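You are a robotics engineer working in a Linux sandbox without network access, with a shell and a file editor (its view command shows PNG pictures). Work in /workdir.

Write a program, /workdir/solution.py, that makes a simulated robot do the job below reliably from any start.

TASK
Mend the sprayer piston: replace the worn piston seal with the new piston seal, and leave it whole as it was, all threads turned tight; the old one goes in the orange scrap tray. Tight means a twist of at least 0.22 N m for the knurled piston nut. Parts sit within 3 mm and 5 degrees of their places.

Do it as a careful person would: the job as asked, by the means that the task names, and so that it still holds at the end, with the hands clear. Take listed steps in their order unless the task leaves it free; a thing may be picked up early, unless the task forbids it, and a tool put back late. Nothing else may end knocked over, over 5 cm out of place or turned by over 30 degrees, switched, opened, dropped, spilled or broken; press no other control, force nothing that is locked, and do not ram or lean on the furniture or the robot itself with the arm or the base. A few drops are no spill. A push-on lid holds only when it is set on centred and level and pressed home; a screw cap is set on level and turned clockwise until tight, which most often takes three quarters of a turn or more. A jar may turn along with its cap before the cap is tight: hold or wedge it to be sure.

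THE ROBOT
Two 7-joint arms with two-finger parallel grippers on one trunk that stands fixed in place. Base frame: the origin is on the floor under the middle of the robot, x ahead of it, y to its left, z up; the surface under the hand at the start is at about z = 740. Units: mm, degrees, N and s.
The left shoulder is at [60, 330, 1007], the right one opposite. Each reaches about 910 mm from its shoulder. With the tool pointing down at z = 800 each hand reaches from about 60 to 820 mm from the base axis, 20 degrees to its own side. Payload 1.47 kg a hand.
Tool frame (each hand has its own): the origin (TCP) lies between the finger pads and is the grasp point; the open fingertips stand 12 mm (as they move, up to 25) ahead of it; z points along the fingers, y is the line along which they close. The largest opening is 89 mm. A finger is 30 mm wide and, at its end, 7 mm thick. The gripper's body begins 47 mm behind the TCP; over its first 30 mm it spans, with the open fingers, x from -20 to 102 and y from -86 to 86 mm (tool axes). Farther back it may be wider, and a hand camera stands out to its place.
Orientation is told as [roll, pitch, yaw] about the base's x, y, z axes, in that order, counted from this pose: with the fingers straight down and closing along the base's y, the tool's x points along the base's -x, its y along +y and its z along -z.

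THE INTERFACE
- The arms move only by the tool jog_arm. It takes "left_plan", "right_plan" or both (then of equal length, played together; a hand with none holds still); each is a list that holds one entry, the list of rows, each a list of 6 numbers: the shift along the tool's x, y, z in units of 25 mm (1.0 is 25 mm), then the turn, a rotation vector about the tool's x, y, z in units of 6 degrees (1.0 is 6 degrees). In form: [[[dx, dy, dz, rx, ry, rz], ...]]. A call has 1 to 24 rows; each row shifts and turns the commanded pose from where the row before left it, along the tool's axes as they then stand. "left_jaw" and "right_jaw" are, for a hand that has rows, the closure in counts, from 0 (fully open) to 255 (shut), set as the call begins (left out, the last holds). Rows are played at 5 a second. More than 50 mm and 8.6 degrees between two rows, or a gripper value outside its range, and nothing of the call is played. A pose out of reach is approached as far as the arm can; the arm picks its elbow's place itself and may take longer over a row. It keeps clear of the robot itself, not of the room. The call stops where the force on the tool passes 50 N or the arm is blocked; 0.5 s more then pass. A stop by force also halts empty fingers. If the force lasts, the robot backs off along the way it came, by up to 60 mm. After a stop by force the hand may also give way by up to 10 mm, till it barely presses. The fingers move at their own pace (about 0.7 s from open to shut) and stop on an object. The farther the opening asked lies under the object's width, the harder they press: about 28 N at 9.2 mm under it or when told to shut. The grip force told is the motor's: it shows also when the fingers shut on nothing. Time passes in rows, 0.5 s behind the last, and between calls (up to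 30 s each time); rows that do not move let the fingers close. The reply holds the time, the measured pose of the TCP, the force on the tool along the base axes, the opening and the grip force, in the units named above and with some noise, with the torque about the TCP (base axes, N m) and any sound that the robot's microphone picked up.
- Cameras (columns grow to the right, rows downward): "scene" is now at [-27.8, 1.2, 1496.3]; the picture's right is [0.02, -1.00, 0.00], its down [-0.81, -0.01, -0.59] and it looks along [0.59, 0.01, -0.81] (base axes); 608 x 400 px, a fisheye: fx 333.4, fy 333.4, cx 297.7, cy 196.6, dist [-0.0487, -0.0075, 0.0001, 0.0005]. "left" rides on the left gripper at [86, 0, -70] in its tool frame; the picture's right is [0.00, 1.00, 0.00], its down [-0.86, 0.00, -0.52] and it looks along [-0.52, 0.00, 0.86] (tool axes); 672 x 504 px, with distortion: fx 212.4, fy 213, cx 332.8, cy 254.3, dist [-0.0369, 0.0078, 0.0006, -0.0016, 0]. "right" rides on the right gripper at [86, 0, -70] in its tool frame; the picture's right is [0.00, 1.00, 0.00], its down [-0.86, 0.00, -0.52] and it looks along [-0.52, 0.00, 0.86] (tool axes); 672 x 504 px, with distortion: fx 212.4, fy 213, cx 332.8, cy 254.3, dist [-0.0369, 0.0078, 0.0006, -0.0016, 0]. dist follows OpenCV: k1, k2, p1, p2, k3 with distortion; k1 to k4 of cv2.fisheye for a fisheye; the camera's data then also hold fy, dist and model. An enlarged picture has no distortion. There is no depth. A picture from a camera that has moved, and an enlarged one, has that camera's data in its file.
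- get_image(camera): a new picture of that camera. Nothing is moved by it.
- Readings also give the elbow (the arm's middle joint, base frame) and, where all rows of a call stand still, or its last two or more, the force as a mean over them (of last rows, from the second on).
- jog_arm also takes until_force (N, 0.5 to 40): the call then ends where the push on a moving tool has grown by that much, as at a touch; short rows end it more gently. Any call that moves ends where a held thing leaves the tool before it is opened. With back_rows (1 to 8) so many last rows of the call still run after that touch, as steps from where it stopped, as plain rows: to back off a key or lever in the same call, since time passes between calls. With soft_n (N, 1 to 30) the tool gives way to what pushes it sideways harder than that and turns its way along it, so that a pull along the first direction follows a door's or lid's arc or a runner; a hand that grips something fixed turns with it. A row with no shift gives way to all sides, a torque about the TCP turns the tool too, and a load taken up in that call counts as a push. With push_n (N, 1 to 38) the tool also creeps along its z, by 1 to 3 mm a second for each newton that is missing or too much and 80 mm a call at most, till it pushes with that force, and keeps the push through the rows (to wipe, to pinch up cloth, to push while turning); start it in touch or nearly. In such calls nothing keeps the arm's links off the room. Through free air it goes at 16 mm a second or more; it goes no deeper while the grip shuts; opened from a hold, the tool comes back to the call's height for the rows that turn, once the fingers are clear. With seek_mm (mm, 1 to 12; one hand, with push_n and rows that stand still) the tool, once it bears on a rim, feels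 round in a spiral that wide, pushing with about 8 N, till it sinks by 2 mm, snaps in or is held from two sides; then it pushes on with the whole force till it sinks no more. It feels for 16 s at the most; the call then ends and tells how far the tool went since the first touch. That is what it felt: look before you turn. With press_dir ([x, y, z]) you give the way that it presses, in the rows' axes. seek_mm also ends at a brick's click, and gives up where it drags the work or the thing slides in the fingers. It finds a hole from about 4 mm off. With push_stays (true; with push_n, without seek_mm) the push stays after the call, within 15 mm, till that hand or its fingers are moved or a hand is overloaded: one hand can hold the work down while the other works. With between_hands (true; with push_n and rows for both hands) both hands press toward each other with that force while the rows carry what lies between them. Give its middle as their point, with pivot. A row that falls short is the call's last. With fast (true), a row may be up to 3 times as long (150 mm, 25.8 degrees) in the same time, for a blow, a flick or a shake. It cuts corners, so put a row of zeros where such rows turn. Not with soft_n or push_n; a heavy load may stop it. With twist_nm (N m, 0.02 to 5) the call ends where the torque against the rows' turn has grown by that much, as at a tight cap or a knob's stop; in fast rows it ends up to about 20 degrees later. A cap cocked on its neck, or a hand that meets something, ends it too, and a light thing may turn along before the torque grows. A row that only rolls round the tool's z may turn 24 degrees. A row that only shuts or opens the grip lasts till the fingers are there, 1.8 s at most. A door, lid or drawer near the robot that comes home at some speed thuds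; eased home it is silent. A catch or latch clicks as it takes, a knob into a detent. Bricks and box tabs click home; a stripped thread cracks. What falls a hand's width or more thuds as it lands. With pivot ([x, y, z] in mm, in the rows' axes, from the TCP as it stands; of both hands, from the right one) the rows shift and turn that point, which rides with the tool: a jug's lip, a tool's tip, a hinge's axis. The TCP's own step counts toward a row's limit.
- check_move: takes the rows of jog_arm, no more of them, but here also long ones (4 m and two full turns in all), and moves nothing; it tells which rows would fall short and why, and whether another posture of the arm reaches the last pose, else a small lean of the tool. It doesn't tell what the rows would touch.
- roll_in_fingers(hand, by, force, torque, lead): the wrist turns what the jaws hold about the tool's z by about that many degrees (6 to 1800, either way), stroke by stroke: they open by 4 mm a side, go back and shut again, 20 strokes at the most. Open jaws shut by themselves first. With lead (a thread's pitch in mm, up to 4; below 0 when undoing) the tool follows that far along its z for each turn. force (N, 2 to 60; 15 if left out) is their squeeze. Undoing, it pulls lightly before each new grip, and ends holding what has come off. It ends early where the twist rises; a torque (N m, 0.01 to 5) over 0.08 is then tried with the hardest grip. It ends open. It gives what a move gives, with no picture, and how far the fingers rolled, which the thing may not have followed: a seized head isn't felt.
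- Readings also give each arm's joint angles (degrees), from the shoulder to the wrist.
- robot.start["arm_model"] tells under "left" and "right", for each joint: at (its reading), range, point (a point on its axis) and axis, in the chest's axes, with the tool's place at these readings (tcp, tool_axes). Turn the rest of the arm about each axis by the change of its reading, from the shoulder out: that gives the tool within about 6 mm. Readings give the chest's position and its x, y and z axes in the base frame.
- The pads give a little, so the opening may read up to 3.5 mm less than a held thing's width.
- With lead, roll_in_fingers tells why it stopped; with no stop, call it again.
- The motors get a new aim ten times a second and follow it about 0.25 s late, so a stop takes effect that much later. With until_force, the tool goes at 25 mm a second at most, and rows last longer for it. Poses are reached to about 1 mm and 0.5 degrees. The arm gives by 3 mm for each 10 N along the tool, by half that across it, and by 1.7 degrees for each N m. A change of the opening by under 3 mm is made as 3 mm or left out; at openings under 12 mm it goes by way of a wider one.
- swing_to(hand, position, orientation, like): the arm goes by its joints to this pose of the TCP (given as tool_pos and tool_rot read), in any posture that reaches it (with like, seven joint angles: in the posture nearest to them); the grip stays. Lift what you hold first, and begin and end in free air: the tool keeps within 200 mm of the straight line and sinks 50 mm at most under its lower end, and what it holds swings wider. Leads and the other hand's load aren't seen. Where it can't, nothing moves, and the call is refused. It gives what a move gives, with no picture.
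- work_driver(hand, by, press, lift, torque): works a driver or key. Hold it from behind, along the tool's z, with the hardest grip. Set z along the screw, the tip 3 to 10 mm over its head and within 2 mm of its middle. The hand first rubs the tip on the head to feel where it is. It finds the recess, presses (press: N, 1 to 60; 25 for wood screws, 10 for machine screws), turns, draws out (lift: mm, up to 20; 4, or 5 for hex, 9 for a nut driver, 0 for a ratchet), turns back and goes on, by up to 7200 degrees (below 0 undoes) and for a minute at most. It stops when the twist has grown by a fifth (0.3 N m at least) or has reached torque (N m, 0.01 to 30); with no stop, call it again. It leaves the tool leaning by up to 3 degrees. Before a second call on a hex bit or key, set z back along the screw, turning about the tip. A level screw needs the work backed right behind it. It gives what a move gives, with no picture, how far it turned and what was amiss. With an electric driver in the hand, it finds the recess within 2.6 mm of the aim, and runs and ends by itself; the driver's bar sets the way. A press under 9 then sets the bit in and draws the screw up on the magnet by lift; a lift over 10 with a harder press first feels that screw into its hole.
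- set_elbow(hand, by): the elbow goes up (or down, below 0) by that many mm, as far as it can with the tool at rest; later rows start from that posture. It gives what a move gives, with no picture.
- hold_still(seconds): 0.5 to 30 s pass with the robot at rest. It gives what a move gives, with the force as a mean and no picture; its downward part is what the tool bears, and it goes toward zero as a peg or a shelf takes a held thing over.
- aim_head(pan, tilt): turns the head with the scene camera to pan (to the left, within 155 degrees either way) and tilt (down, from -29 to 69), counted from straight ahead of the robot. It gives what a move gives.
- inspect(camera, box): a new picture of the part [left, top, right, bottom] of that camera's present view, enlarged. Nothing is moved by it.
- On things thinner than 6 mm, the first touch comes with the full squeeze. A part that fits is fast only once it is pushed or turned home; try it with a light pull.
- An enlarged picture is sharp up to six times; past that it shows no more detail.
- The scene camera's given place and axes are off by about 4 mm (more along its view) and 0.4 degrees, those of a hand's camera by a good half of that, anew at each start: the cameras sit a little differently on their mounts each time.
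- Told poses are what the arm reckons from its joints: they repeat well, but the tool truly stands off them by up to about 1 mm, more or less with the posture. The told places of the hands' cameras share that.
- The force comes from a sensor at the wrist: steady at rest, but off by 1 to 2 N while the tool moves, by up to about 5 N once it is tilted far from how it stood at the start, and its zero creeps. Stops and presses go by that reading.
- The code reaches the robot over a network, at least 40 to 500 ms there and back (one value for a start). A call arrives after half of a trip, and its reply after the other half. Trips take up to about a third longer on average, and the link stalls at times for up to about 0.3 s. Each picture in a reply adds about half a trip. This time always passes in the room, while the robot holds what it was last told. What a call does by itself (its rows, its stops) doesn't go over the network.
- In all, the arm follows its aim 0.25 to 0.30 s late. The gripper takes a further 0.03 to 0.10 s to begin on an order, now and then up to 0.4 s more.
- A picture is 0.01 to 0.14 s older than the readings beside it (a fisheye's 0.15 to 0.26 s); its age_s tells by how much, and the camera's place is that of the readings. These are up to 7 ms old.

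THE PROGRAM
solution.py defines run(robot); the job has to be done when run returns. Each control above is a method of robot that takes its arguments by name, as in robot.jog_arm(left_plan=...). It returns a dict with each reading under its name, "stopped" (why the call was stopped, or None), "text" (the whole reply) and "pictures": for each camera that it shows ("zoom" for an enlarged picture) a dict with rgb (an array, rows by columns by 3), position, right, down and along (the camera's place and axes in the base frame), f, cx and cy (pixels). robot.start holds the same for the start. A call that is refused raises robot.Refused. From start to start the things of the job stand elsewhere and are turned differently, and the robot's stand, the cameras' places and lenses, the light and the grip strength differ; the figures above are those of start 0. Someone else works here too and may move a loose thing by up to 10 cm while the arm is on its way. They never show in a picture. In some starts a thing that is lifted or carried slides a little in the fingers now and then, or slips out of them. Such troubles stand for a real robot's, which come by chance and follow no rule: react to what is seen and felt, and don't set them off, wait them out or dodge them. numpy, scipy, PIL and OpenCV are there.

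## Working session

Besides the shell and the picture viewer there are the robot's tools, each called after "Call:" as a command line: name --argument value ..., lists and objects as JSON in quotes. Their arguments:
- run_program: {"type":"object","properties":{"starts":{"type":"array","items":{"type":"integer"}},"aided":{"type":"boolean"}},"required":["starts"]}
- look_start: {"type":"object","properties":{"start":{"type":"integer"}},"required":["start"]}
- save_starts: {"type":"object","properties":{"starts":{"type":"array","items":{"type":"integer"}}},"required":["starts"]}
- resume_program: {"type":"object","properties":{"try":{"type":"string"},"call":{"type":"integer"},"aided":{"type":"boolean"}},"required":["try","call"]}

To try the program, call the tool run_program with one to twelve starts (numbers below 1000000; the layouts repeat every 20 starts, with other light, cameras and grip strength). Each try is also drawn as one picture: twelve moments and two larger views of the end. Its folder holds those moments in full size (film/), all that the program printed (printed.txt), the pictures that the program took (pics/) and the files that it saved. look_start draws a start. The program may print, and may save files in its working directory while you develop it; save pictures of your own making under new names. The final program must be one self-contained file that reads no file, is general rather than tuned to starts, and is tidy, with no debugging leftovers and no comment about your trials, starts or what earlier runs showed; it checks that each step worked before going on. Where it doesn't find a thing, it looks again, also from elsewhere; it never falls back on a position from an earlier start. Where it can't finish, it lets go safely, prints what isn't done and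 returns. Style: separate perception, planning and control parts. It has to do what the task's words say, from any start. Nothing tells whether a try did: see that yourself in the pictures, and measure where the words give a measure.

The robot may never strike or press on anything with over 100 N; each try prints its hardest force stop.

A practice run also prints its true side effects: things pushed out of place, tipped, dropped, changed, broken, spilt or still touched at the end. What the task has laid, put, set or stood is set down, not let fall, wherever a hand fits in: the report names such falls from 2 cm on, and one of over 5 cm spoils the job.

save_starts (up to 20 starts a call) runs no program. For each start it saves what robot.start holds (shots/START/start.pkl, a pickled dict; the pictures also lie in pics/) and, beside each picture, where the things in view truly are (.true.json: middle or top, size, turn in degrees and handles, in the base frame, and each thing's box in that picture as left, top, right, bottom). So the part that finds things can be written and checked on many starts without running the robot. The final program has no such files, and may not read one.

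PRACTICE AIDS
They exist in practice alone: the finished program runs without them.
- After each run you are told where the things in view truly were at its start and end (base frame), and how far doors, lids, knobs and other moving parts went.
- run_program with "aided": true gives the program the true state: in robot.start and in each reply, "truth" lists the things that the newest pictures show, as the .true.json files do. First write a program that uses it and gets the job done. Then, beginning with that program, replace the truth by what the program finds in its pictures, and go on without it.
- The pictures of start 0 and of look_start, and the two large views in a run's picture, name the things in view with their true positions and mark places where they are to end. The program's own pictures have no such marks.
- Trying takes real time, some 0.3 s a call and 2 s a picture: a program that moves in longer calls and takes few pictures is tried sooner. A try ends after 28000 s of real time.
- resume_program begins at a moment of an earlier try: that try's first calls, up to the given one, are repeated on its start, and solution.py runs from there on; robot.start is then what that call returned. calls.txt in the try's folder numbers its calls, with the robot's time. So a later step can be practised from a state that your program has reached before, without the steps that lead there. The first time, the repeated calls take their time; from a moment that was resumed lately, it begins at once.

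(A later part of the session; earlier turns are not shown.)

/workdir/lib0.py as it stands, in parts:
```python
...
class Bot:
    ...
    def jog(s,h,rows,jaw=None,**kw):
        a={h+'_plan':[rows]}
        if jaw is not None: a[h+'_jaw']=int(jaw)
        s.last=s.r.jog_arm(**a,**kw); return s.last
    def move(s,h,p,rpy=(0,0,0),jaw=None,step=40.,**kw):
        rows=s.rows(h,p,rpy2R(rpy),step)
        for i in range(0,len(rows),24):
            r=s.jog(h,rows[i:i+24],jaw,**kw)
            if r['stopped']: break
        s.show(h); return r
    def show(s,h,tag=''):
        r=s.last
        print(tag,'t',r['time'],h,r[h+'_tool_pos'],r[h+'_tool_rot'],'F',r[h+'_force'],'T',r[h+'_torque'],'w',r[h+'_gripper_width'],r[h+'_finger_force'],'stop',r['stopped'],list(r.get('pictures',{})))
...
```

Call:
run_program --starts '[0]' --aided true

```text
start 0: the program ran to its end; ended at 277 s after 31 calls; force stops 0; side effects: none; picture: runs/004_start0/film.png
truly, at the start (base frame, mm): new piston seal middle [328.0, 33.0, 747.0], turned -145.0 degrees; blue packing ring middle [490.0, 70.0, 821.0], turned -90.0 degrees; leather packing ring middle [490.0, 70.0, 832.0], turned -90.0 degrees; blue packing ring middle [490.0, 70.0, 843.0], turned -90.0 degrees; brass gland middle [490.0, 70.0, 855.0], turned -90.0 degrees; knurled piston nut middle [490.0, 70.0, 875.0], turned -90.0 degrees; worn piston seal middle [490.0, 70.0, 809.0], turned -90.0 degrees; scrap top [495.0, -100.0, 744.0], turned 176.0 degrees; orange scrap tray middle [495.0, -100.0, 752.0], turned 176.0 degrees
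truly, at the end (base frame, mm): new piston seal middle [328.0, 33.0, 747.0], turned -145.0 degrees; blue packing ring middle [490.0, 70.0, 821.0], turned -90.0 degrees; leather packing ring middle [490.0, 70.0, 832.0], turned -90.0 degrees; blue packing ring middle [490.0, 70.0, 843.0], turned -90.0 degrees; brass gland middle [490.0, 70.0, 855.0], turned -90.0 degrees; knurled piston nut middle [490.0, 70.0, 885.0], turned -94.0 degrees; worn piston seal middle [490.0, 70.0, 809.0], turned -90.0 degrees; scrap top [495.0, -100.0, 744.0], turned 176.0 degrees; orange scrap tray middle [495.0, -100.0, 752.0], turned 176.0 degrees; leaflet middle [751.0, 176.0, 873.0], turned -88.0 degrees; white sample box inner wall middle [425.0, -439.0, 741.0], turned to 0.0 degrees (shut 90.0, open 0.0); sprayer pump barrel middle [804.0, -207.0, 815.0], turned -60.0 degrees; white sample box wall top middle [425.0, -466.0, 741.0], turned to -0.0 degrees (shut 90.0, open 0.0); arm cover middle [380.0, 456.0, 757.0], turned -90.0 degrees; yellow taped hinge middle [535.0, 485.0, 766.0], turned -90.0 degrees; flange cover middle [427.0, 485.0, 755.0], turned -90.0 degrees
truly, parts that move: white sample box inner wall turns from 90 (shut) to 0 (open) degrees: 0 at the start, 0 to 0 on the way, 0 at the end; white sample box wall top turns from 90 (shut) to 0 (open) degrees: -0 at the start, -0 to -0 on the way, -0 at the end; white sample box front wall turns from 90 (shut) to 0 (open) degrees: -0 at the start, -0 to -0 on the way, -0 at the end; white sample box right front ear turns from 90 (shut) to 0 (open) degrees: -0 at the start, -0 to -0 on the way, -0 at the end; white sample box left front ear turns from 90 (shut) to 0 (open) degrees: -0 at the start, -0 to -0 on the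 way, -0 at the end
 55.5 0.1 stop None []
['fingers rolled: -180.0', 'strokes: 3'] ['stopped', 'text', 'fingers rolled', 'strokes', 'truth', 'pictures']
     TRUE knurled piston nut [490.0, 70.0, 878.0] -90.0 0
 t 113.3 left [489.2, 70.1, 892.2] [-0.4, 1.1, -179.8] F [-0.1, -0.1, -0.1] T [0.02, -0.01, 0.0] w 55.5 0.0 stop None []
['fingers rolled: -180.0', 'strokes: 3'] ['stopped', 'text', 'fingers rolled', 'strokes', 'truth', 'pictures']
     TRUE knurled piston nut [490.0, 70.0, 879.0] 89.0 0
 t 136.8 left [490.1, 70.2, 893.1] [-1.0, 0.8, 180.0] F [-0.1, 0.0, 0.0] T [0.02, -0.01, 0.0] w 55.5 0.1 stop None []
['fingers rolled: -180.0', 'strokes: 3'] ['stopped', 'text', 'fingers rolled', 'strokes', 'truth', 'pictures']
     TRUE knurled piston nut [490.0, 70.0, 880.0] -91.0 0
 t 160.3 left [489.7, 69.9, 894.1] [-1.4, 0.8, -179.9] F [-0.1, 0.1, -0.2] T [-0.01, -0.01, 0.0] w 55.5 0.1 stop None []
['fingers rolled: -180.0', 'strokes: 3'] ['stopped', 'text', 'fingers rolled', 'strokes', 'truth', 'pictures']
     TRUE knurled piston nut [490.0, 70.0, 881.0] 89.0 0
 t 183.7 left [489.4, 69.8, 895.0] [-1.7, 1.3, -179.9] F [0.0, 0.1, -0.1] T [-0.01, -0.01, 0.01] w 55.5 0.0 stop None []
['fingers rolled: -180.0', 'strokes: 3'] ['stopped', 'text', 'fingers rolled', 'strokes', 'truth', 'pictures']
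     TRUE knurled piston nut [490.0, 70.0, 882.0] -92.0 0
 t 207.0 left [489.9, 69.8, 895.8] [-2.0, 1.2, -179.7] F [-0.2, 0.0, -0.3] T [-0.01, -0.04, 0.0] w 55.5 0.1 stop None []
['fingers rolled: -180.0', 'strokes: 3'] ['stopped', 'text', 'fingers rolled', 'strokes', 'truth', 'pictures']
     TRUE knurled piston nut [490.0, 70.0, 883.0] 88.0 0
 t 230.4 left [490.0, 69.6, 897.4] [-2.3, 1.7, -179.8] F [0.1, 0.2, 0.3] T [-0.02, 0.02, 0.02] w 55.5 0.0 stop None []
['fingers rolled: -180.0', 'strokes: 3'] ['stopped', 'text', 'fingers rolled', 'strokes', 'truth', 'pictures']
     TRUE knurled piston nut [490.0, 70.0, 884.0] -92.0 0
 t 253.8 left [488.8, 69.7, 898.9] [-2.1, 1.7, -179.8] F [0.0, 0.3, 0.0] T [-0.03, 0.0, 0.01] w 56.5 0.1 stop None []
['fingers rolled: -180.0', 'strokes: 3'] ['stopped', 'text', 'fingers rolled', 'strokes', 'truth', 'pictures']
     TRUE knurled piston nut [490.0, 70.0, 884.0] 87.0 0
 t 277.1 left [489.1, 69.7, 900.5] [-2.3, 1.6, -179.8] F [-0.2, 0.2, 0.1] T [-0.02, -0.04, 0.02] w 55.5 0.0 stop None []
['fingers rolled: -180.0', 'strokes: 3'] ['stopped', 'text', 'fingers rolled', 'strokes', 'truth', 'pictures']
     TRUE knurled piston nut [490.0, 70.0, 885.0] -94.0 0
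```

```bash
cd /workdir && head -16 runs/004_start0/printed.txt | cut -c1-200; cat > sheet.py <<'EOF'
import sys
from PIL import Image
def sheet(out,files,cols=3,w=448,rot=False):
    ims=[Image.open(f).convert('RGB') for f in files]
    if rot: ims=[i.rotate(180) for i in ims]
    ims=[i.resize((w,int(i.height*w/i.width)),Image.LANCZOS) for i in ims]
    h=max(i.height for i in ims); rows=(len(ims)+cols-1)//cols
    W=Image.new('RGB',(w*cols,h*rows))
    for k,i in enumerate(ims): W.paste(i,(w*(k%cols),h*(k//cols)))
    W.save(out)
if __name__=='__main__':
    sheet(sys.argv[1],sys.argv[4:],int(sys.argv[2]),int(sys.argv[3]))
EOF
ls runs/004_start0/pics/*.png; python3 sheet.py v/a.png 3 448 $(ls runs/004_start0/pics/*.png | sed -n '4,6p;10p;14p;17p')
```

```text
 t 3.2 right [397.8, -149.5, 957.4] [2.1, -48.0, 60.6] F [-0.4, 0.2, 0.1] T [0.04, -0.02, -0.08] w 88.8 0.0 stop None []
 t 4.7 right [431.0, -60.2, 859.7] [0.2, -54.8, 64.8] F [-0.4, 0.2, 0.1] T [0.06, -0.02, -0.09] w 88.8 0.0 stop None []
 t 6.8 left [489.8, 69.9, 950.8] [0.1, 0.1, 0.1] F [0.4, 0.3, 0.6] T [-0.05, 0.03, 0.01] w 58.0 0.0 stop None []
 t 7.8 left [490.3, 69.5, 888.4] [0.0, 0.0, 0.1] F [-0.1, 0.1, 0.0] T [-0.01, 0.0, 0.0] w 58.0 0.1 stop None []
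 t 9.0 left [490.5, 69.5, 888.0] [0.0, 0.0, 0.1] F [-0.1, -0.2, 0.1] T [0.02, -0.02, 0.0] w 58.0 0.1 stop None []
 t 20.5 left [489.0, 70.3, 888.7] [-0.1, 0.2, -179.9] F [-0.1, -0.2, -0.1] T [0.03, -0.03, 0.0] w 55.5 0.0 stop None []
['fingers rolled: -180.0', 'strokes: 2'] ['stopped', 'text', 'fingers rolled', 'strokes', 'truth', 'pictures']
     TRUE knurled piston nut [490.0, 70.0, 876.0] 90.0 0
 t 43.8 left [490.3, 70.5, 890.0] [-0.2, 0.4, 179.9] F [-0.1, -0.2, 0.3] T [0.03, -0.02, 0.0] w 55.5 0.1 stop None []
['fingers rolled: -180.0', 'strokes: 3'] ['stopped', 'text', 'fingers rolled', 'strokes', 'truth', 'pictures']
     TRUE knurled piston nut [490.0, 70.0, 877.0] -90.0 0
 t 67.1 left [489.9, 70.6, 890.7] [0.1, 0.8, -179.8] F [-0.1, 0.2, -0.3] T [-0.02, -0.02, 0.0] w 55.5 0.0 stop None []
['fingers rolled: -180.0', 'strokes: 3'] ['stopped', 'text', 'fingers rolled', 'strokes', 'truth', 'pictures']
     TRUE knurled piston nut [490.0, 70.0, 877.0] 90.0 0
 t 90.0 left [489.4, 70.3, 891.7] [0.0, 1.0, -179.6] F [0.1, 0.1, -0.1] T [-0.02, 0.01, 0.01] w 55.5 0.1 stop None []
['fingers rolled: -180.0', 'strokes: 3'] ['stopped', 'text', 'fingers rolled', 'strokes', 'truth', 'pictures']
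runs/004_start0/pics/000_left.png
runs/004_start0/pics/000_right.png
runs/004_start0/pics/000_scene.png
runs/004_start0/pics/007_right.png
runs/004_start0/pics/008_left.png
runs/004_start0/pics/011_zoom.png
runs/004_start0/pics/014_zoom.png
runs/004_start0/pics/017_zoom.png
runs/004_start0/pics/020_zoom.png
runs/004_start0/pics/023_zoom.png
runs/004_start0/pics/026_zoom.png
runs/004_start0/pics/029_zoom.png
runs/004_start0/pics/032_zoom.png
runs/004_start0/pics/035_zoom.png
runs/004_start0/pics/038_zoom.png
runs/004_start0/pics/041_zoom.png
runs/004_start0/pics/044_zoom.png
```

View /workdir/v/a.png

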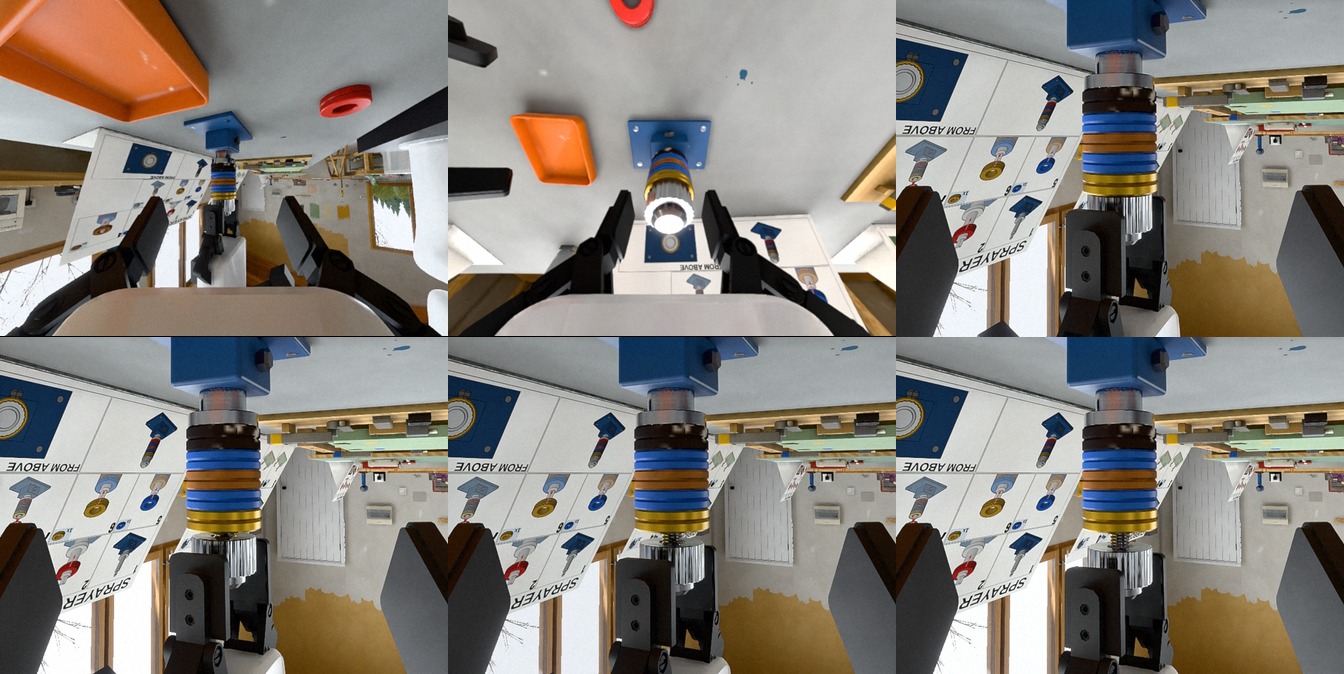

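```bash
cd /workdir && cat lib0.py > solution.py && cat >> solution.py <<'EOF'
def tr(r,n):
    for t in r.get('truth',[]):
        if n in t['name']: print('     TRUE',t['name'],t.get('centre'),t.get('yaw'),t.get('tilt'))
def extra(r): print([l for l in r['text'].split('\n') if not l.startswith(('left_','right_','chest','head','time'))])
def run(robot):
    b=Bot(robot)
    Z=[0]*6
    r=b.move('right',[400,-150,950],(0,-50,65))
    r=b.move('right',[430,-70,860],(0,-55,65))
    r=b.move('left',[490,70,950],jaw=110)
    print(r['left_joint angles']); extra(r)
    z=888.5
    r=b.move('left',[490,70,z])
    robot.inspect(camera='right',box=[250,200,420,370])
    try:
        r=b.jog('left',[[0,0,0.01,0,0,-4]])
        print('shift with roll accepted'); b.jog('left',[[0,0,-0.01,0,0,4]])
    except robot.Refused as e: print('refused',e)
    for i in range(12):
        b.jog('left',[Z],175); b.show('left','grip')
        for k in range(2):
            b.jog('left',[[0,0,-1.75*7.5/360/25,0,0,-1.25]]*18); b.show('left','turned'); 
        extra(b.last); print(b.last['left_joint angles'])
        z+=1.75*.75
        b.jog('left',[[0,0,-1/25,0,0,0]]*3+[Z]*3); b.show('left','pull')
        r=robot.inspect(camera='right',box=[250,200,420,370]); tr(r,'nut')
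        if b.last['left_force'][2]>-3: break
        b.jog('left',[[0,0,1/25,0,0,0]]*3)
        b.jog('left',[Z],110)
        b.jog('left',[[0,0,0,0,0,3.75]]*12); b.show('left','back')
        b.move('left',[490,70,z])
    b.move('left',[490,70,930],b.last['left_tool_rot'])
    r=robot.inspect(camera='right',box=[250,200,420,370]); tr(r,'nut')
EOF
```

```text
(no output)
```

Call:
run_program --starts '[0]' --aided true

```text
start 0: the program ran to its end; ended at 23 s after 14 calls; force stops 0; side effects: none; picture: runs/005_start0/film.png
truly, at the start (base frame, mm): new piston seal middle [328.0, 33.0, 747.0], turned -145.0 degrees; blue packing ring middle [490.0, 70.0, 821.0], turned -90.0 degrees; leather packing ring middle [490.0, 70.0, 832.0], turned -90.0 degrees; blue packing ring middle [490.0, 70.0, 843.0], turned -90.0 degrees; brass gland middle [490.0, 70.0, 855.0], turned -90.0 degrees; knurled piston nut middle [490.0, 70.0, 875.0], turned -90.0 degrees; worn piston seal middle [490.0, 70.0, 809.0], turned -90.0 degrees; scrap top [495.0, -100.0, 744.0], turned 176.0 degrees; orange scrap tray middle [495.0, -100.0, 752.0], turned 176.0 degrees
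truly, at the end (base frame, mm): new piston seal middle [328.0, 33.0, 747.0], turned -145.0 degrees; blue packing ring middle [490.0, 70.0, 821.0], turned -90.0 degrees; leather packing ring middle [490.0, 70.0, 832.0], turned -90.0 degrees; blue packing ring middle [490.0, 70.0, 843.0], turned -90.0 degrees; brass gland middle [490.0, 70.0, 855.0], turned -90.0 degrees; knurled piston nut middle [490.0, 70.0, 876.0], turned -178.0 degrees; worn piston seal middle [490.0, 70.0, 809.0], turned -90.0 degrees; scrap top [495.0, -100.0, 744.0], turned 176.0 degrees; orange scrap tray middle [495.0, -100.0, 752.0], turned 176.0 degrees; leaflet middle [751.0, 176.0, 873.0], turned -88.0 degrees; white sample box inner wall middle [425.0, -439.0, 741.0], turned to 0.0 degrees (shut 90.0, open 0.0); sprayer pump barrel middle [804.0, -207.0, 815.0], turned -60.0 degrees; white sample box wall top middle [425.0, -466.0, 741.0], turned to -0.0 degrees (shut 90.0, open 0.0); arm cover middle [380.0, 456.0, 757.0], turned -90.0 degrees; white sample box front wall middle [425.0, -493.0, 741.0], turned to -0.0 degrees (shut 90.0, open 0.0); yellow sample block middle [600.0, -460.0, 749.0], turned -86.0 degrees
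truly, parts that move: white sample box inner wall turns from 90 (shut) to 0 (open) degrees: 0 at the start, 0 to 0 on the way, 0 at the end; white sample box wall top turns from 90 (shut) to 0 (open) degrees: -0 at the start, -0 to -0 on the way, -0 at the end; white sample box front wall turns from 90 (shut) to 0 (open) degrees: -0 at the start, -0 to -0 on the way, -0 at the end; white sample box right front ear turns from 90 (shut) to 0 (open) degrees: -0 at the start, -0 to -0 on the way, -0 at the end; white sample box left front ear turns from 90 (shut) to 0 (open) degrees: -0 at the start, -0 to -0 on the way, -0 at the end
 t 3.2 right [398.2, -149.4, 957.6] [1.9, -48.0, 60.5] F [0.0, 0.3, 0.3] T [0.03, 0.01, -0.07] w 88.8 0.0 stop None []
 t 4.7 right [430.3, -70.6, 859.2] [0.1, -55.0, 65.2] F [-0.4, 0.2, 0.1] T [0.07, -0.02, -0.1] w 88.8 0.0 stop None []
 t 6.7 left [490.3, 69.7, 950.4] [0.1, 0.1, 0.1] F [-0.2, 0.1, 0.6] T [-0.01, -0.04, 0.0] w 50.8 0.0 stop None []
[50.1, 7.7, -19.9, 110.9, 3.0, 62.0, -150.9]
["left joints allow a turn about the tool's z of: [20.0, -330.0]"]
 t 7.8 left [490.1, 69.4, 888.8] [0.0, 0.0, 0.1] F [-0.1, 0.0, 0.1] T [0.01, -0.02, 0.0] w 50.8 0.1 stop None []
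shift with roll accepted
grip t 10.9 left [489.8, 70.1, 887.8] [0.1, 0.0, -0.3] F [-0.3, 2.3, 0.0] T [0.09, -0.02, 0.07] w 36.8 23.8 stop None []
turned t 15.1 left [490.0, 70.2, 888.4] [0.0, 0.0, 134.7] F [0.2, 2.6, 0.2] T [0.09, 0.02, -0.04] w 36.8 24.3 stop None []
turned t 19.4 left [489.9, 70.3, 889.0] [-0.1, 0.1, -90.2] F [-1.5, 4.2, 2.8] T [0.05, 0.0, -0.03] w 36.8 24.5 stop None []
["left joints allow a turn about the tool's z of: [290.0, -90.0]"]
[81.6, 18.4, -54.1, 116.0, 18.2, 54.5, 107.9]
pull t 21.2 left [489.9, 70.2, 889.0] [-0.1, 0.2, -90.1] F [0.3, 2.9, -2.5] T [0.01, 0.01, -0.02] w 36.8 23.9 stop None []
     TRUE knurled piston nut [490.0, 70.0, 876.0] 180.0 0
 t 22.7 left [489.7, 69.3, 931.5] [0.0, 0.0, -90.2] F [0.0, 0.4, -0.2] T [-0.05, 0.0, 0.0] w 28.0 0.2 stop stopped in row 2 (left hand): the held thing left the tool; the commanded pose is now the measured one []
     TRUE knurled piston nut [490.0, 70.0, 876.0] -178.0 0
```

```bash
cd /workdir && cut -c1-170 runs/005_start0/printed.txt | sed 's/stop None \[\]//' | head -90
```

```text
 t 3.2 right [398.2, -149.4, 957.6] [1.9, -48.0, 60.5] F [0.0, 0.3, 0.3] T [0.03, 0.01, -0.07] w 88.8 0.0 
 t 4.7 right [430.3, -70.6, 859.2] [0.1, -55.0, 65.2] F [-0.4, 0.2, 0.1] T [0.07, -0.02, -0.1] w 88.8 0.0 
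 t 6.7 left [490.3, 69.7, 950.4] [0.1, 0.1, 0.1] F [-0.2, 0.1, 0.6] T [-0.01, -0.04, 0.0] w 50.8 0.0 
[50.1, 7.7, -19.9, 110.9, 3.0, 62.0, -150.9]
["left joints allow a turn about the tool's z of: [20.0, -330.0]"]
 t 7.8 left [490.1, 69.4, 888.8] [0.0, 0.0, 0.1] F [-0.1, 0.0, 0.1] T [0.01, -0.02, 0.0] w 50.8 0.1 
shift with roll accepted
grip t 10.9 left [489.8, 70.1, 887.8] [0.1, 0.0, -0.3] F [-0.3, 2.3, 0.0] T [0.09, -0.02, 0.07] w 36.8 23.8 
turned t 15.1 left [490.0, 70.2, 888.4] [0.0, 0.0, 134.7] F [0.2, 2.6, 0.2] T [0.09, 0.02, -0.04] w 36.8 24.3 
turned t 19.4 left [489.9, 70.3, 889.0] [-0.1, 0.1, -90.2] F [-1.5, 4.2, 2.8] T [0.05, 0.0, -0.03] w 36.8 24.5 
["left joints allow a turn about the tool's z of: [290.0, -90.0]"]
[81.6, 18.4, -54.1, 116.0, 18.2, 54.5, 107.9]
pull t 21.2 left [489.9, 70.2, 889.0] [-0.1, 0.2, -90.1] F [0.3, 2.9, -2.5] T [0.01, 0.01, -0.02] w 36.8 23.9 
     TRUE knurled piston nut [490.0, 70.0, 876.0] 180.0 0
 t 22.7 left [489.7, 69.3, 931.5] [0.0, 0.0, -90.2] F [0.0, 0.4, -0.2] T [-0.05, 0.0, 0.0] w 28.0 0.2 stop stopped in row 2 (left hand): the held thing left the tool; the
     TRUE knurled piston nut [490.0, 70.0, 876.0] -178.0 0
```

```bash
cd /workdir && cat > lib1.py <<'EOF'
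import numpy as np, cv2, time
from scipy.spatial.transform import Rotation as Rot
R0=np.diag([-1.,1.,-1.])
def rpy2R(rpy): return Rot.from_euler('xyz',rpy,degrees=True).as_matrix()@R0
T0=time.time()
class Arm:
    def __init__(s,robot,h):
        s.r=robot; s.h=h; s.last=robot.start; s.sync()
    def sync(s): s.p=s.pos.copy(); s.R=rpy2R(s.last[s.h+'_tool_rot'])
    @property
    def pos(s): return np.array(s.last[s.h+'_tool_pos'],float)
    @property
    def F(s): return np.array(s.last[s.h+'_force'],float)
    @property
    def w(s): return s.last[s.h+'_gripper_width']
    def jog(s,rows,jaw=None,**kw):
        a={s.h+'_plan':[[[float(v) for v in r] for r in rows]]}
        if jaw is not None: a[s.h+'_jaw']=int(jaw)
        s.last=r=s.r.jog_arm(**a,**kw)
        if r['stopped'] or 'push_n' in kw or 'soft_n' in kw: s.sync()
        else:
            for row in rows:
                s.p=s.p+s.R@np.array(row[:3])*25; s.R=s.R@Rot.from_rotvec(np.array(row[3:])*6.,degrees=True).as_matrix()
        return r
    def rows(s,p,R,step=40.,ang=8.):
        Rc=s.R; d=np.array(p,float)-s.p
        rv=Rot.from_matrix(Rc.T@R).as_rotvec(degrees=True)
        n=max(1,int(np.ceil(max(np.linalg.norm(d)/step,np.linalg.norm(rv)/ang))))
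        out=[];dR=Rot.from_rotvec(rv/n,degrees=True).as_matrix()
        for i in range(n):
            out.append(list(Rc.T@d/n/25)+list(rv/n/6)); Rc=Rc@dR
        return out
    def move(s,p,rpy=(0,0,0),jaw=None,step=40.,still=0,tag=None,**kw):
        rows=s.rows(p,rpy2R(rpy),step)+[[0]*6]*still
        for i in range(0,len(rows),24):
            r=s.jog(rows[i:i+24],jaw,**kw)
            if r['stopped']: break
        if tag is not None or r['stopped']: s.show(tag or '')
        return r
    def grip(s,jaw): return s.jog([[0]*6],jaw)
    def hold(s,t=.5): s.last=s.r.hold_still(seconds=t); return s.last
    def show(s,tag=''):
        r=s.last;h=s.h
        ex=[l for l in r['text'].split('\n') if not l.startswith(('left','right','chest','head','time'))]
        print(tag,'t',r['time'],'(%d)'%(time.time()-T0),r[h+'_tool_pos'],r[h+'_tool_rot'],'F',r[h+'_force'],'T',r[h+'_torque'],'w',r[h+'_gripper_width'],r[h+'_finger_force'],r['stopped'] or '',ex or '')
def tr(r,n):
    for t in r.get('truth',[]):
        if n in t['name']: print('     TRUE',t['name'],t.get('centre'),t.get('yaw'),t.get('tilt'))
Z=[0]*6
EOF
cat lib1.py > solution.py && cat >> solution.py <<'EOF'
def run(robot):
    L=Arm(robot,'left'); Rr=Arm(robot,'right')
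    Rr.move([400,-150,950],(0,-50,65))
    Rr.move([430,-70,860],(0,-55,65))
    L.move([490,70,950],jaw=110)
    z=888.5
    L.move([490,70,z])
    for i in range(14):
        L.grip(175)
        L.jog([[0,0,-1.75*22.5/360/25,0,0,-3.75]]*12+[Z]*2); L.show('turned')
        z+=1.75*.75
        L.jog([[0,0,-1/25,0,0,0]]*3+[Z]*3); L.show('pull')
        if L.pos[2]>z+2.2: break
        L.jog([[0,0,1/25,0,0,0]]*3)
        L.grip(110)
        L.jog([[0,0,0,0,0,3.75]]*12)
    L.move([490,70,930],(0,0,270),step=5,tag='up')
    L.jog([[0,0,0,0,0,3.75]]*12)
    r=robot.inspect(camera='right',box=[280,200,400,370]); tr(r,'nut')
    r=robot.inspect(camera='left',box=[250,180,420,350]); tr(r,'nut')
    L.move([400,250,930]); L.move([400,250,775]);
    L.move([400,250,755],step=1.5,until_force=4,tag='down')
    L.grip(100); L.move([400,250,930])
    parts=[(849,(400,170)),(838,(330,170)),(827,(330,260)),(816,(330,350)),(802,(480,250))]
    for k,(zb,xy) in enumerate(parts):
        L.move([490,70,930],jaw=85)
        if k in (0,):
            r=robot.inspect(camera='left',box=[250,180,420,350])
        L.move([490,70,zb+2+23.6],step=15,still=2,tag='at')
        L.grip(160); L.show('grip')
        for j in range(3):
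            L.jog([[0,0,-2/25,0,0,0]]*3+[Z]*2); L.show('lift')
        L.move([490,70,915],step=5,tag='up')
        r=robot.inspect(camera='left',box=[250,180,420,350]); tr(r,'ring');tr(r,'gland');tr(r,'worn')
        L.move([*xy,915]); L.move([*xy,772])
        L.move([*xy,755],step=1.5,until_force=4,tag='down')
        L.grip(85); L.move([*xy,930])
    r=robot.inspect(camera='right',box=[280,180,400,330])
    L.move([490,70,915])
    r=robot.inspect(camera='left',box=[250,180,420,350])
    L.move([380,230,915])
    r=robot.get_image(camera='left')
EOF
```

```text
(no output)
```

Call:
run_program --starts '[0]' --aided true

```text
start 0: the program ran to its end; ended at 308 s after 168 calls; force stops 0; side effects: none; picture: runs/006_start0/film.png
truly, at the start (base frame, mm): new piston seal middle [328.0, 33.0, 747.0], turned -145.0 degrees; blue packing ring middle [490.0, 70.0, 821.0], turned -90.0 degrees; leather packing ring middle [490.0, 70.0, 832.0], turned -90.0 degrees; blue packing ring middle [490.0, 70.0, 843.0], turned -90.0 degrees; brass gland middle [490.0, 70.0, 855.0], turned -90.0 degrees; knurled piston nut middle [490.0, 70.0, 875.0], turned -90.0 degrees; worn piston seal middle [490.0, 70.0, 809.0], turned -90.0 degrees; scrap top [495.0, -100.0, 744.0], turned 176.0 degrees; orange scrap tray middle [495.0, -100.0, 752.0], turned 176.0 degrees
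truly, at the end (base frame, mm): new piston seal middle [328.0, 33.0, 747.0], turned -145.0 degrees; blue packing ring middle [490.0, 70.0, 821.0], turned -90.0 degrees; leather packing ring middle [479.0, 251.0, 745.0], turned -93.0 degrees; blue packing ring middle [479.0, 251.0, 756.0], turned -90.0 degrees; brass gland middle [479.0, 251.0, 768.0], turned -90.0 degrees; knurled piston nut middle [479.0, 251.0, 788.0], turned 95.0 degrees; worn piston seal middle [490.0, 70.0, 809.0], turned -90.0 degrees; scrap top [495.0, -100.0, 744.0], turned 176.0 degrees; orange scrap tray middle [495.0, -100.0, 752.0], turned 176.0 degrees; arm cover middle [380.0, 456.0, 757.0], turned -90.0 degrees; flange cover middle [427.0, 485.0, 755.0], turned -90.0 degrees; door buffer middle [330.0, 485.0, 752.0], turned -90.0 degrees; fittings board middle [455.0, 485.0, 752.0], turned -90.0 degrees; hinge damper middle [377.0, 514.0, 762.0], turned -90.0 degrees; yellow taped hinge middle [535.0, 485.0, 766.0], turned -90.0 degrees; leaflet middle [751.0, 176.0, 873.0], turned -88.0 degrees
truly, parts that move: white sample box inner wall turns from 90 (shut) to 0 (open) degrees: 0 at the start, 0 to 0 on the way, 0 at the end; white sample box wall top turns from 90 (shut) to 0 (open) degrees: -0 at the start, -0 to -0 on the way, -0 at the end; white sample box front wall turns from 90 (shut) to 0 (open) degrees: -0 at the start, -0 to -0 on the way, -0 at the end; white sample box right front ear turns from 90 (shut) to 0 (open) degrees: -0 at the start, -0 to -0 on the way, -0 at the end; white sample box left front ear turns from 90 (shut) to 0 (open) degrees: -0 at the start, -0 to -0 on the way, -0 at the end
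 0.1, 0.1] T [-0.01, 0.02, 0.01] w 33.2 0.0  
lift t 262.9 (806) [341.7, -64.7, 1011.9] [-0.6, 0.4, -73.6] F [0.0, -0.1, 0.2] T [0.03, 0.0, 0.0] w 33.2 0.0  
lift t 264.6 (810) [341.8, -64.4, 1017.4] [-0.6, 0.4, -73.6] F [0.2, 0.2, 0.1] T [-0.04, 0.02, 0.02] w 33.2 0.1  
up t 267.6 (815) [342.4, -64.6, 1072.9] [-0.6, 0.3, -73.7] F [-0.3, 0.1, 0.3] T [0.0, -0.05, 0.01] w 33.2 0.0  
     TRUE blue packing ring [490.0, 70.0, 821.0] -90.0 0
     TRUE leather packing ring [490.0, 70.0, 832.0] -90.0 0
     TRUE blue packing ring [490.0, 70.0, 843.0] -90.0 0
     TRUE brass gland [490.0, 70.0, 855.0] -90.0 0
     TRUE worn piston seal [490.0, 70.0, 809.0] -90.0 0
down t 274.2 (832) [486.2, 87.1, 915.8] [-0.7, 0.3, -73.7] F [0.0, -0.1, 1.0] T [0.03, 0.03, 0.01] w 33.2 0.2 stopped in row 12 (left hand): the force on the tool changed by as much as was asked; the commanded pose now lies on the row's line, as far along as the tool got ["stopped in row 12 (left hand): the force on the tool changed by as much as was asked; the commanded pose now lies on the row's line, as far along as the tool got"]
at t 284.4 (854) [491.5, 69.6, 852.5] [-1.3, -1.3, 0.2] F [-6.6, 10.3, 41.6] T [-0.24, 0.01, 0.0] w 59.2 0.0  
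grip t 285.7 (867) [491.6, 70.1, 852.5] [-0.9, -1.3, 0.2] F [-7.5, 11.0, 42.0] T [-0.12, 0.07, 0.0] w 44.0 27.9  
lift t 287.3 (891) [491.6, 70.1, 852.6] [-0.9, -1.3, 0.2] F [-3.8, 8.9, 33.1] T [-0.2, -0.07, -0.02] w 44.0 27.7  
lift t 289.0 (912) [491.4, 70.1, 852.4] [-0.7, -1.1, 0.2] F [-4.3, 5.8, 23.5] T [-0.14, -0.29, -0.02] w 44.0 27.5  
lift t 290.6 (936) [491.3, 70.3, 852.5] [-0.5, -0.9, 0.2] F [-0.7, -0.2, 11.8] T [0.02, -0.16, 0.03] w 44.0 27.7  
up t 294.1 (978) [490.2, 71.0, 915.8] [0.2, -0.3, 0.2] F [0.1, 0.4, -2.8] T [-0.05, 0.01, 0.0] w 44.0 26.8  
     TRUE blue packing ring [490.0, 70.0, 821.0] -90.0 0
     TRUE leather packing ring [489.0, 71.0, 895.0] -93.0 1
     TRUE blue packing ring [488.0, 71.0, 907.0] -90.0 1
     TRUE brass gland [489.0, 71.0, 918.0] -90.0 1
     TRUE worn piston seal [490.0, 70.0, 809.0] -90.0 0
down t 300.0 (1021) [479.9, 251.5, 766.2] [-0.1, 0.0, 0.1] F [0.0, 0.1, -2.5] T [0.0, 0.01, 0.01] w 44.0 27.4 stopped in row 8 (left hand): the force on the tool changed by as much as was asked; the commanded pose now lies on the row's line, as far along as the tool got ["stopped in row 8 (left hand): the force on the tool changed by as much as was asked; the commanded pose now lies on the row's line, as far along as the tool got"]
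```

```bash
cd /workdir && cut -c1-190 runs/006_start0/printed.txt | grep -v TRUE | head -90
```

```text
turned t 12.4 (49) [489.9, 70.7, 890.2] [0.0, 0.2, -89.6] F [-1.8, 4.1, 2.9] T [0.06, 0.21, 0.01] w 36.8 23.7  
pull t 14.2 (58) [489.9, 70.7, 890.3] [0.0, 0.2, -89.7] F [2.1, 2.1, -4.3] T [0.05, 0.14, 0.03] w 36.8 23.7  
turned t 24.3 (95) [490.0, 70.4, 890.8] [-0.2, 0.2, -90.1] F [-1.8, 2.9, 0.6] T [0.07, -0.24, -0.04] w 36.8 25.2  
pull t 26.2 (103) [490.0, 70.3, 890.8] [-0.1, 0.2, -90.2] F [1.6, 2.1, -7.4] T [0.08, -0.2, -0.04] w 36.8 25.1  
turned t 36.9 (143) [489.9, 70.1, 892.8] [0.0, 0.2, -89.8] F [-1.1, 3.8, 2.6] T [0.06, 0.03, -0.04] w 36.8 25.3  
pull t 38.8 (149) [489.9, 70.0, 892.8] [0.0, 0.3, -89.8] F [1.2, 2.5, -3.2] T [0.02, -0.06, -0.01] w 36.8 25.4  
turned t 48.7 (182) [490.0, 70.1, 893.5] [0.0, 0.0, -90.1] F [-0.8, 2.8, 0.6] T [0.04, -0.03, -0.03] w 36.8 25.0  
pull t 50.5 (188) [490.0, 70.1, 893.5] [0.0, 0.1, -90.1] F [1.9, 1.7, -6.3] T [0.02, -0.08, -0.01] w 36.8 25.2  
turned t 60.4 (222) [490.0, 70.6, 894.7] [-0.1, 0.1, -89.8] F [-1.4, 2.9, 0.2] T [0.04, -0.03, -0.03] w 36.8 25.5  
pull t 62.3 (230) [490.0, 70.6, 894.7] [-0.1, 0.1, -89.9] F [1.2, 2.0, -7.2] T [0.04, -0.1, 0.04] w 36.8 25.3  
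turned t 73.3 (266) [489.6, 70.6, 895.8] [0.0, 0.1, -90.1] F [-0.8, 2.9, 0.6] T [0.02, 0.0, -0.03] w 36.8 25.3  
pull t 75.2 (273) [489.6, 70.6, 895.9] [0.0, 0.2, -90.0] F [2.0, 2.1, -6.4] T [-0.02, -0.07, -0.02] w 36.8 24.6  
turned t 85.1 (306) [490.0, 70.4, 897.0] [-0.1, 0.1, -90.2] F [-1.0, 3.5, 0.5] T [0.02, 0.0, -0.03] w 36.8 24.9  
pull t 86.9 (313) [489.9, 70.3, 897.0] [-0.1, 0.1, -90.2] F [1.9, 2.0, -6.0] T [0.01, -0.07, -0.02] w 36.8 24.9  
turned t 96.8 (346) [489.8, 70.0, 898.1] [0.0, 0.0, -90.0] F [-0.1, 3.1, 0.6] T [0.03, 0.02, -0.03] w 36.8 25.1  
pull t 98.7 (352) [489.8, 70.0, 898.1] [0.0, 0.1, -90.0] F [2.5, 1.9, -5.8] T [-0.01, -0.03, 0.01] w 36.8 25.4  
turned t 108.6 (386) [489.6, 69.9, 898.3] [0.0, -0.1, -90.1] F [0.1, 0.7, -0.2] T [-0.02, -0.02, -0.01] w 36.8 24.7  
pull t 110.5 (393) [489.6, 69.8, 901.4] [0.0, -0.1, -90.1] F [-0.1, 0.1, -1.9] T [-0.01, -0.01, 0.0] w 36.8 24.8  
turned t 120.4 (426) [489.9, 70.3, 899.9] [-0.1, 0.2, -89.7] F [-0.3, 2.5, -0.5] T [0.08, 0.0, 0.0] w 36.8 25.2  
pull t 122.3 (432) [490.0, 69.9, 902.4] [-0.1, 0.1, -90.0] F [0.0, 2.4, -2.1] T [0.06, 0.0, -0.01] w 36.8 25.3  
turned t 132.4 (462) [489.9, 70.2, 900.8] [-0.2, 0.2, -89.8] F [-0.4, 2.6, -0.6] T [0.07, -0.01, 0.0] w 36.8 25.8  
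pull t 134.2 (469) [490.0, 69.9, 903.9] [-0.2, 0.0, -90.1] F [0.4, 0.9, -2.2] T [-0.01, 0.0, -0.01] w 36.8 25.3  
turned t 144.3 (503) [490.0, 69.9, 902.0] [-0.1, 0.1, -90.0] F [-0.2, 2.6, -0.6] T [0.06, 0.03, 0.0] w 36.8 24.5  
pull t 146.2 (509) [489.8, 70.0, 905.0] [-0.1, 0.0, -90.1] F [-0.2, 0.2, -2.0] T [-0.02, -0.03, 0.0] w 36.8 25.4  
turned t 156.3 (540) [490.0, 70.1, 903.7] [-0.1, 0.1, -90.0] F [-0.1, 2.6, -0.6] T [0.08, 0.05, 0.02] w 36.8 25.1  
pull t 158.2 (548) [490.0, 69.7, 906.8] [-0.1, 0.0, -90.2] F [0.3, 0.7, -1.8] T [0.02, -0.01, 0.0] w 36.8 25.2  
turned t 168.2 (582) [489.9, 69.8, 905.0] [0.1, 0.1, -90.2] F [0.3, 0.5, -0.9] T [-0.01, 0.02, 0.0] w 36.8 22.4  
pull t 170.1 (589) [489.3, 69.8, 907.6] [0.1, 0.1, -90.2] F [0.3, 0.0, -1.6] T [0.0, 0.05, 0.0] w 36.8 22.6  
up t 179.3 (613) [488.2, 68.9, 924.4] [0.0, -0.2, -74.7] F [0.1, 0.0, -0.1] T [0.01, 0.01, 0.0] w 50.5 0.1  
down t 186.6 (632) [489.1, 72.0, 881.8] [-0.2, 0.2, -74.1] F [0.2, -0.2, 0.2] T [0.03, 0.02, 0.01] w 50.5 0.1  
at t 193.7 (651) [341.6, -64.6, 1002.1] [-0.2, 0.2, -74.2] F [0.3, 0.1, 0.0] T [-0.02, 0.05, 0.0] w 59.2 0.1  
grip t 194.9 (653) [341.7, -64.6, 1002.1] [-0.2, 0.2, -74.2] F [0.1, 0.3, 0.3] T [-0.03, 0.02, 0.0] w 33.2 0.1  
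lift t 196.6 (657) [342.0, -64.5, 1007.6] [-0.2, 0.2, -74.2] F [0.3, -0.3, -0.3] T [0.05, 0.03, 0.0] w 33.2 0.0  
lift t 198.3 (661) [341.9, -64.7, 1013.6] [-0.2, 0.2, -74.2] F [0.4, -0.3, -0.1] T [0.03, 0.06, 0.0] w 33.2 0.0  
lift t 199.9 (664) [341.9, -64.4, 1019.9] [-0.2, 0.2, -74.1] F [0.2, 0.1, 0.0] T [-0.02, 0.03, 0.0] w 33.2 0.1  
up t 201.6 (668) [341.9, -64.4, 1042.7] [-0.1, 0.2, -74.1] F [-0.1, -0.1, -0.1] T [0.01, -0.01, 0.0] w 33.2 0.1  
down t 207.8 (683) [412.5, 49.8, 882.1] [-0.2, 0.2, -74.2] F [0.2, -0.2, 0.0] T [0.02, 0.02, 0.0] w 33.2 0.1  
at t 214.2 (697) [341.2, -63.9, 990.9] [-0.2, 0.2, -74.2] F [-0.1, 0.1, 0.2] T [-0.01, -0.02, 0.0] w 59.2 0.0  
grip t 215.5 (700) [341.2, -63.9, 991.0] [-0.2, 0.2, -74.2] F [-0.3, 0.1, 0.0] T [0.0, -0.05, 0.0] w 33.2 0.1  
lift t 217.1 (703) [341.7, -64.2, 997.2] [-0.2, 0.2, -74.2] F [0.0, 0.1, 0.2] T [-0.02, 0.01, 0.0] w 33.2 0.0  
lift t 218.8 (707) [341.8, -63.7, 1003.0] [-0.2, 0.2, -74.2] F [0.0, 0.1, -0.2] T [-0.02, 0.0, -0.01] w 33.2 0.1  
lift t 220.5 (711) [342.0, -64.0, 1008.3] [-0.2, 0.2, -74.2] F [-0.1, 0.0, -0.2] T [0.01, -0.02, 0.01] w 33.2 0.1  
up t 222.5 (715) [342.2, -64.5, 1042.6] [-0.2, 0.2, -74.2] F [0.1, 0.0, 0.2] T [0.0, 0.0, 0.0] w 33.2 0.1  
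down t 228.9 (730) [393.7, 117.4, 882.4] [-0.1, 0.2, -74.2] F [-0.1, 0.0, -0.2] T [0.0, -0.02, 0.0] w 33.2 0.0  
at t 235.6 (744) [341.4, -64.0, 979.9] [-0.2, 0.2, -74.2] F [0.0, 0.2, 0.1] T [-0.01, 0.0, 0.01] w 59.2 0.1  
grip t 236.6 (746) [341.4, -64.0, 979.9] [-0.2, 0.2, -74.2] F [0.1, 0.0, 0.3] T [0.01, 0.02, 0.01] w 33.2 0.0  
lift t 238.3 (750) [341.8, -64.1, 986.1] [-0.2, 0.2, -74.2] F [0.2, -0.2, 0.1] T [0.04, 0.01, 0.0] w 33.2 0.1  
lift t 239.9 (754) [341.5, -64.0, 992.6] [-0.2, 0.2, -74.2] F [-0.1, 0.1, 0.0] T [-0.01, -0.01, 0.0] w 33.2 0.1  
lift t 241.6 (759) [341.7, -63.8, 998.0] [-0.2, 0.2, -74.2] F [0.2, 0.0, 0.1] T [0.01, 0.02, 0.01] w 33.2 0.0  
up t 244.1 (765) [341.8, -64.6, 1042.5] [-0.2, 0.2, -74.2] F [0.1, 0.1, -0.1] T [-0.02, 0.0, 0.01] w 33.2 0.1  
down t 251.1 (781) [479.3, 142.6, 999.7] [-0.8, 0.4, -73.6] F [0.1, -0.2, 0.1] T [0.04, 0.02, 0.01] w 33.2 0.1  
at t 258.5 (797) [341.4, -65.0, 999.8] [-0.6, 0.4, -73.7] F [0.2, 0.0, 0.3] T [0.0, 0.02, 0.02] w 59.2 0.1  
grip t 259.6 (800) [341.4, -65.0, 999.9] [-0.6, 0.4, -73.6] F [0.0, 0.1, 0.3] T [0.0, -0.01, 0.02] w 33.2 0.0  
lift t 261.2 (803) [341.4, -65.0, 1006.2] [-0.6, 0.4, -73.6] F [0.2, 0.1, 0.1] T [-0.01, 0.02, 0.01] w 33.2 0.0  
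lift t 262.9 (806) [341.7, -64.7, 1011.9] [-0.6, 0.4, -73.6] F [0.0, -0.1, 0.2] T [0.03, 0.0, 0.0] w 33.2 0.0  
lift t 264.6 (810) [341.8, -64.4, 1017.4] [-0.6, 0.4, -73.6] F [0.2, 0.2, 0.1] T [-0.04, 0.02, 0.02] w 33.2 0.1  
up t 267.6 (815) [342.4, -64.6, 1072.9] [-0.6, 0.3, -73.7] F [-0.3, 0.1, 0.3] T [0.0, -0.05, 0.01] w 33.2 0.0  
down t 274.2 (832) [486.2, 87.1, 915.8] [-0.7, 0.3, -73.7] F [0.0, -0.1, 1.0] T [0.03, 0.03, 0.01] w 33.2 0.2 stopped in row 12 (left hand): the force on the tool changed by as much as was a
at t 284.4 (854) [491.5, 69.6, 852.5] [-1.3, -1.3, 0.2] F [-6.6, 10.3, 41.6] T [-0.24, 0.01, 0.0] w 59.2 0.0  
grip t 285.7 (867) [491.6, 70.1, 852.5] [-0.9, -1.3, 0.2] F [-7.5, 11.0, 42.0] T [-0.12, 0.07, 0.0] w 44.0 27.9  
lift t 287.3 (891) [491.6, 70.1, 852.6] [-0.9, -1.3, 0.2] F [-3.8, 8.9, 33.1] T [-0.2, -0.07, -0.02] w 44.0 27.7  
lift t 289.0 (912) [491.4, 70.1, 852.4] [-0.7, -1.1, 0.2] F [-4.3, 5.8, 23.5] T [-0.14, -0.29, -0.02] w 44.0 27.5  
lift t 290.6 (936) [491.3, 70.3, 852.5] [-0.5, -0.9, 0.2] F [-0.7, -0.2, 11.8] T [0.02, -0.16, 0.03] w 44.0 27.7  
up t 294.1 (978) [490.2, 71.0, 915.8] [0.2, -0.3, 0.2] F [0.1, 0.4, -2.8] T [-0.05, 0.01, 0.0] w 44.0 26.8  
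down t 300.0 (1021) [479.9, 251.5, 766.2] [-0.1, 0.0, 0.1] F [0.0, 0.1, -2.5] T [0.0, 0.01, 0.01] w 44.0 27.4 stopped in row 8 (left hand): the force on the tool changed by as much as was as
```

```bash
cd /workdir && ls runs/006_start0/pics/*.png | xargs -n1 basename | tr '\n' ' '; python3 sheet.py v/a.png 2 672 $(ls runs/006_start0/pics/*.png | tail -4)
```

```text
000_left.png 000_right.png 000_scene.png 117_zoom.png 118_zoom.png 126_zoom.png 134_zoom.png 149_zoom.png 164_zoom.png 178_zoom.png 193_zoom.png 199_zoom.png 202_zoom.png 204_left.png 
```

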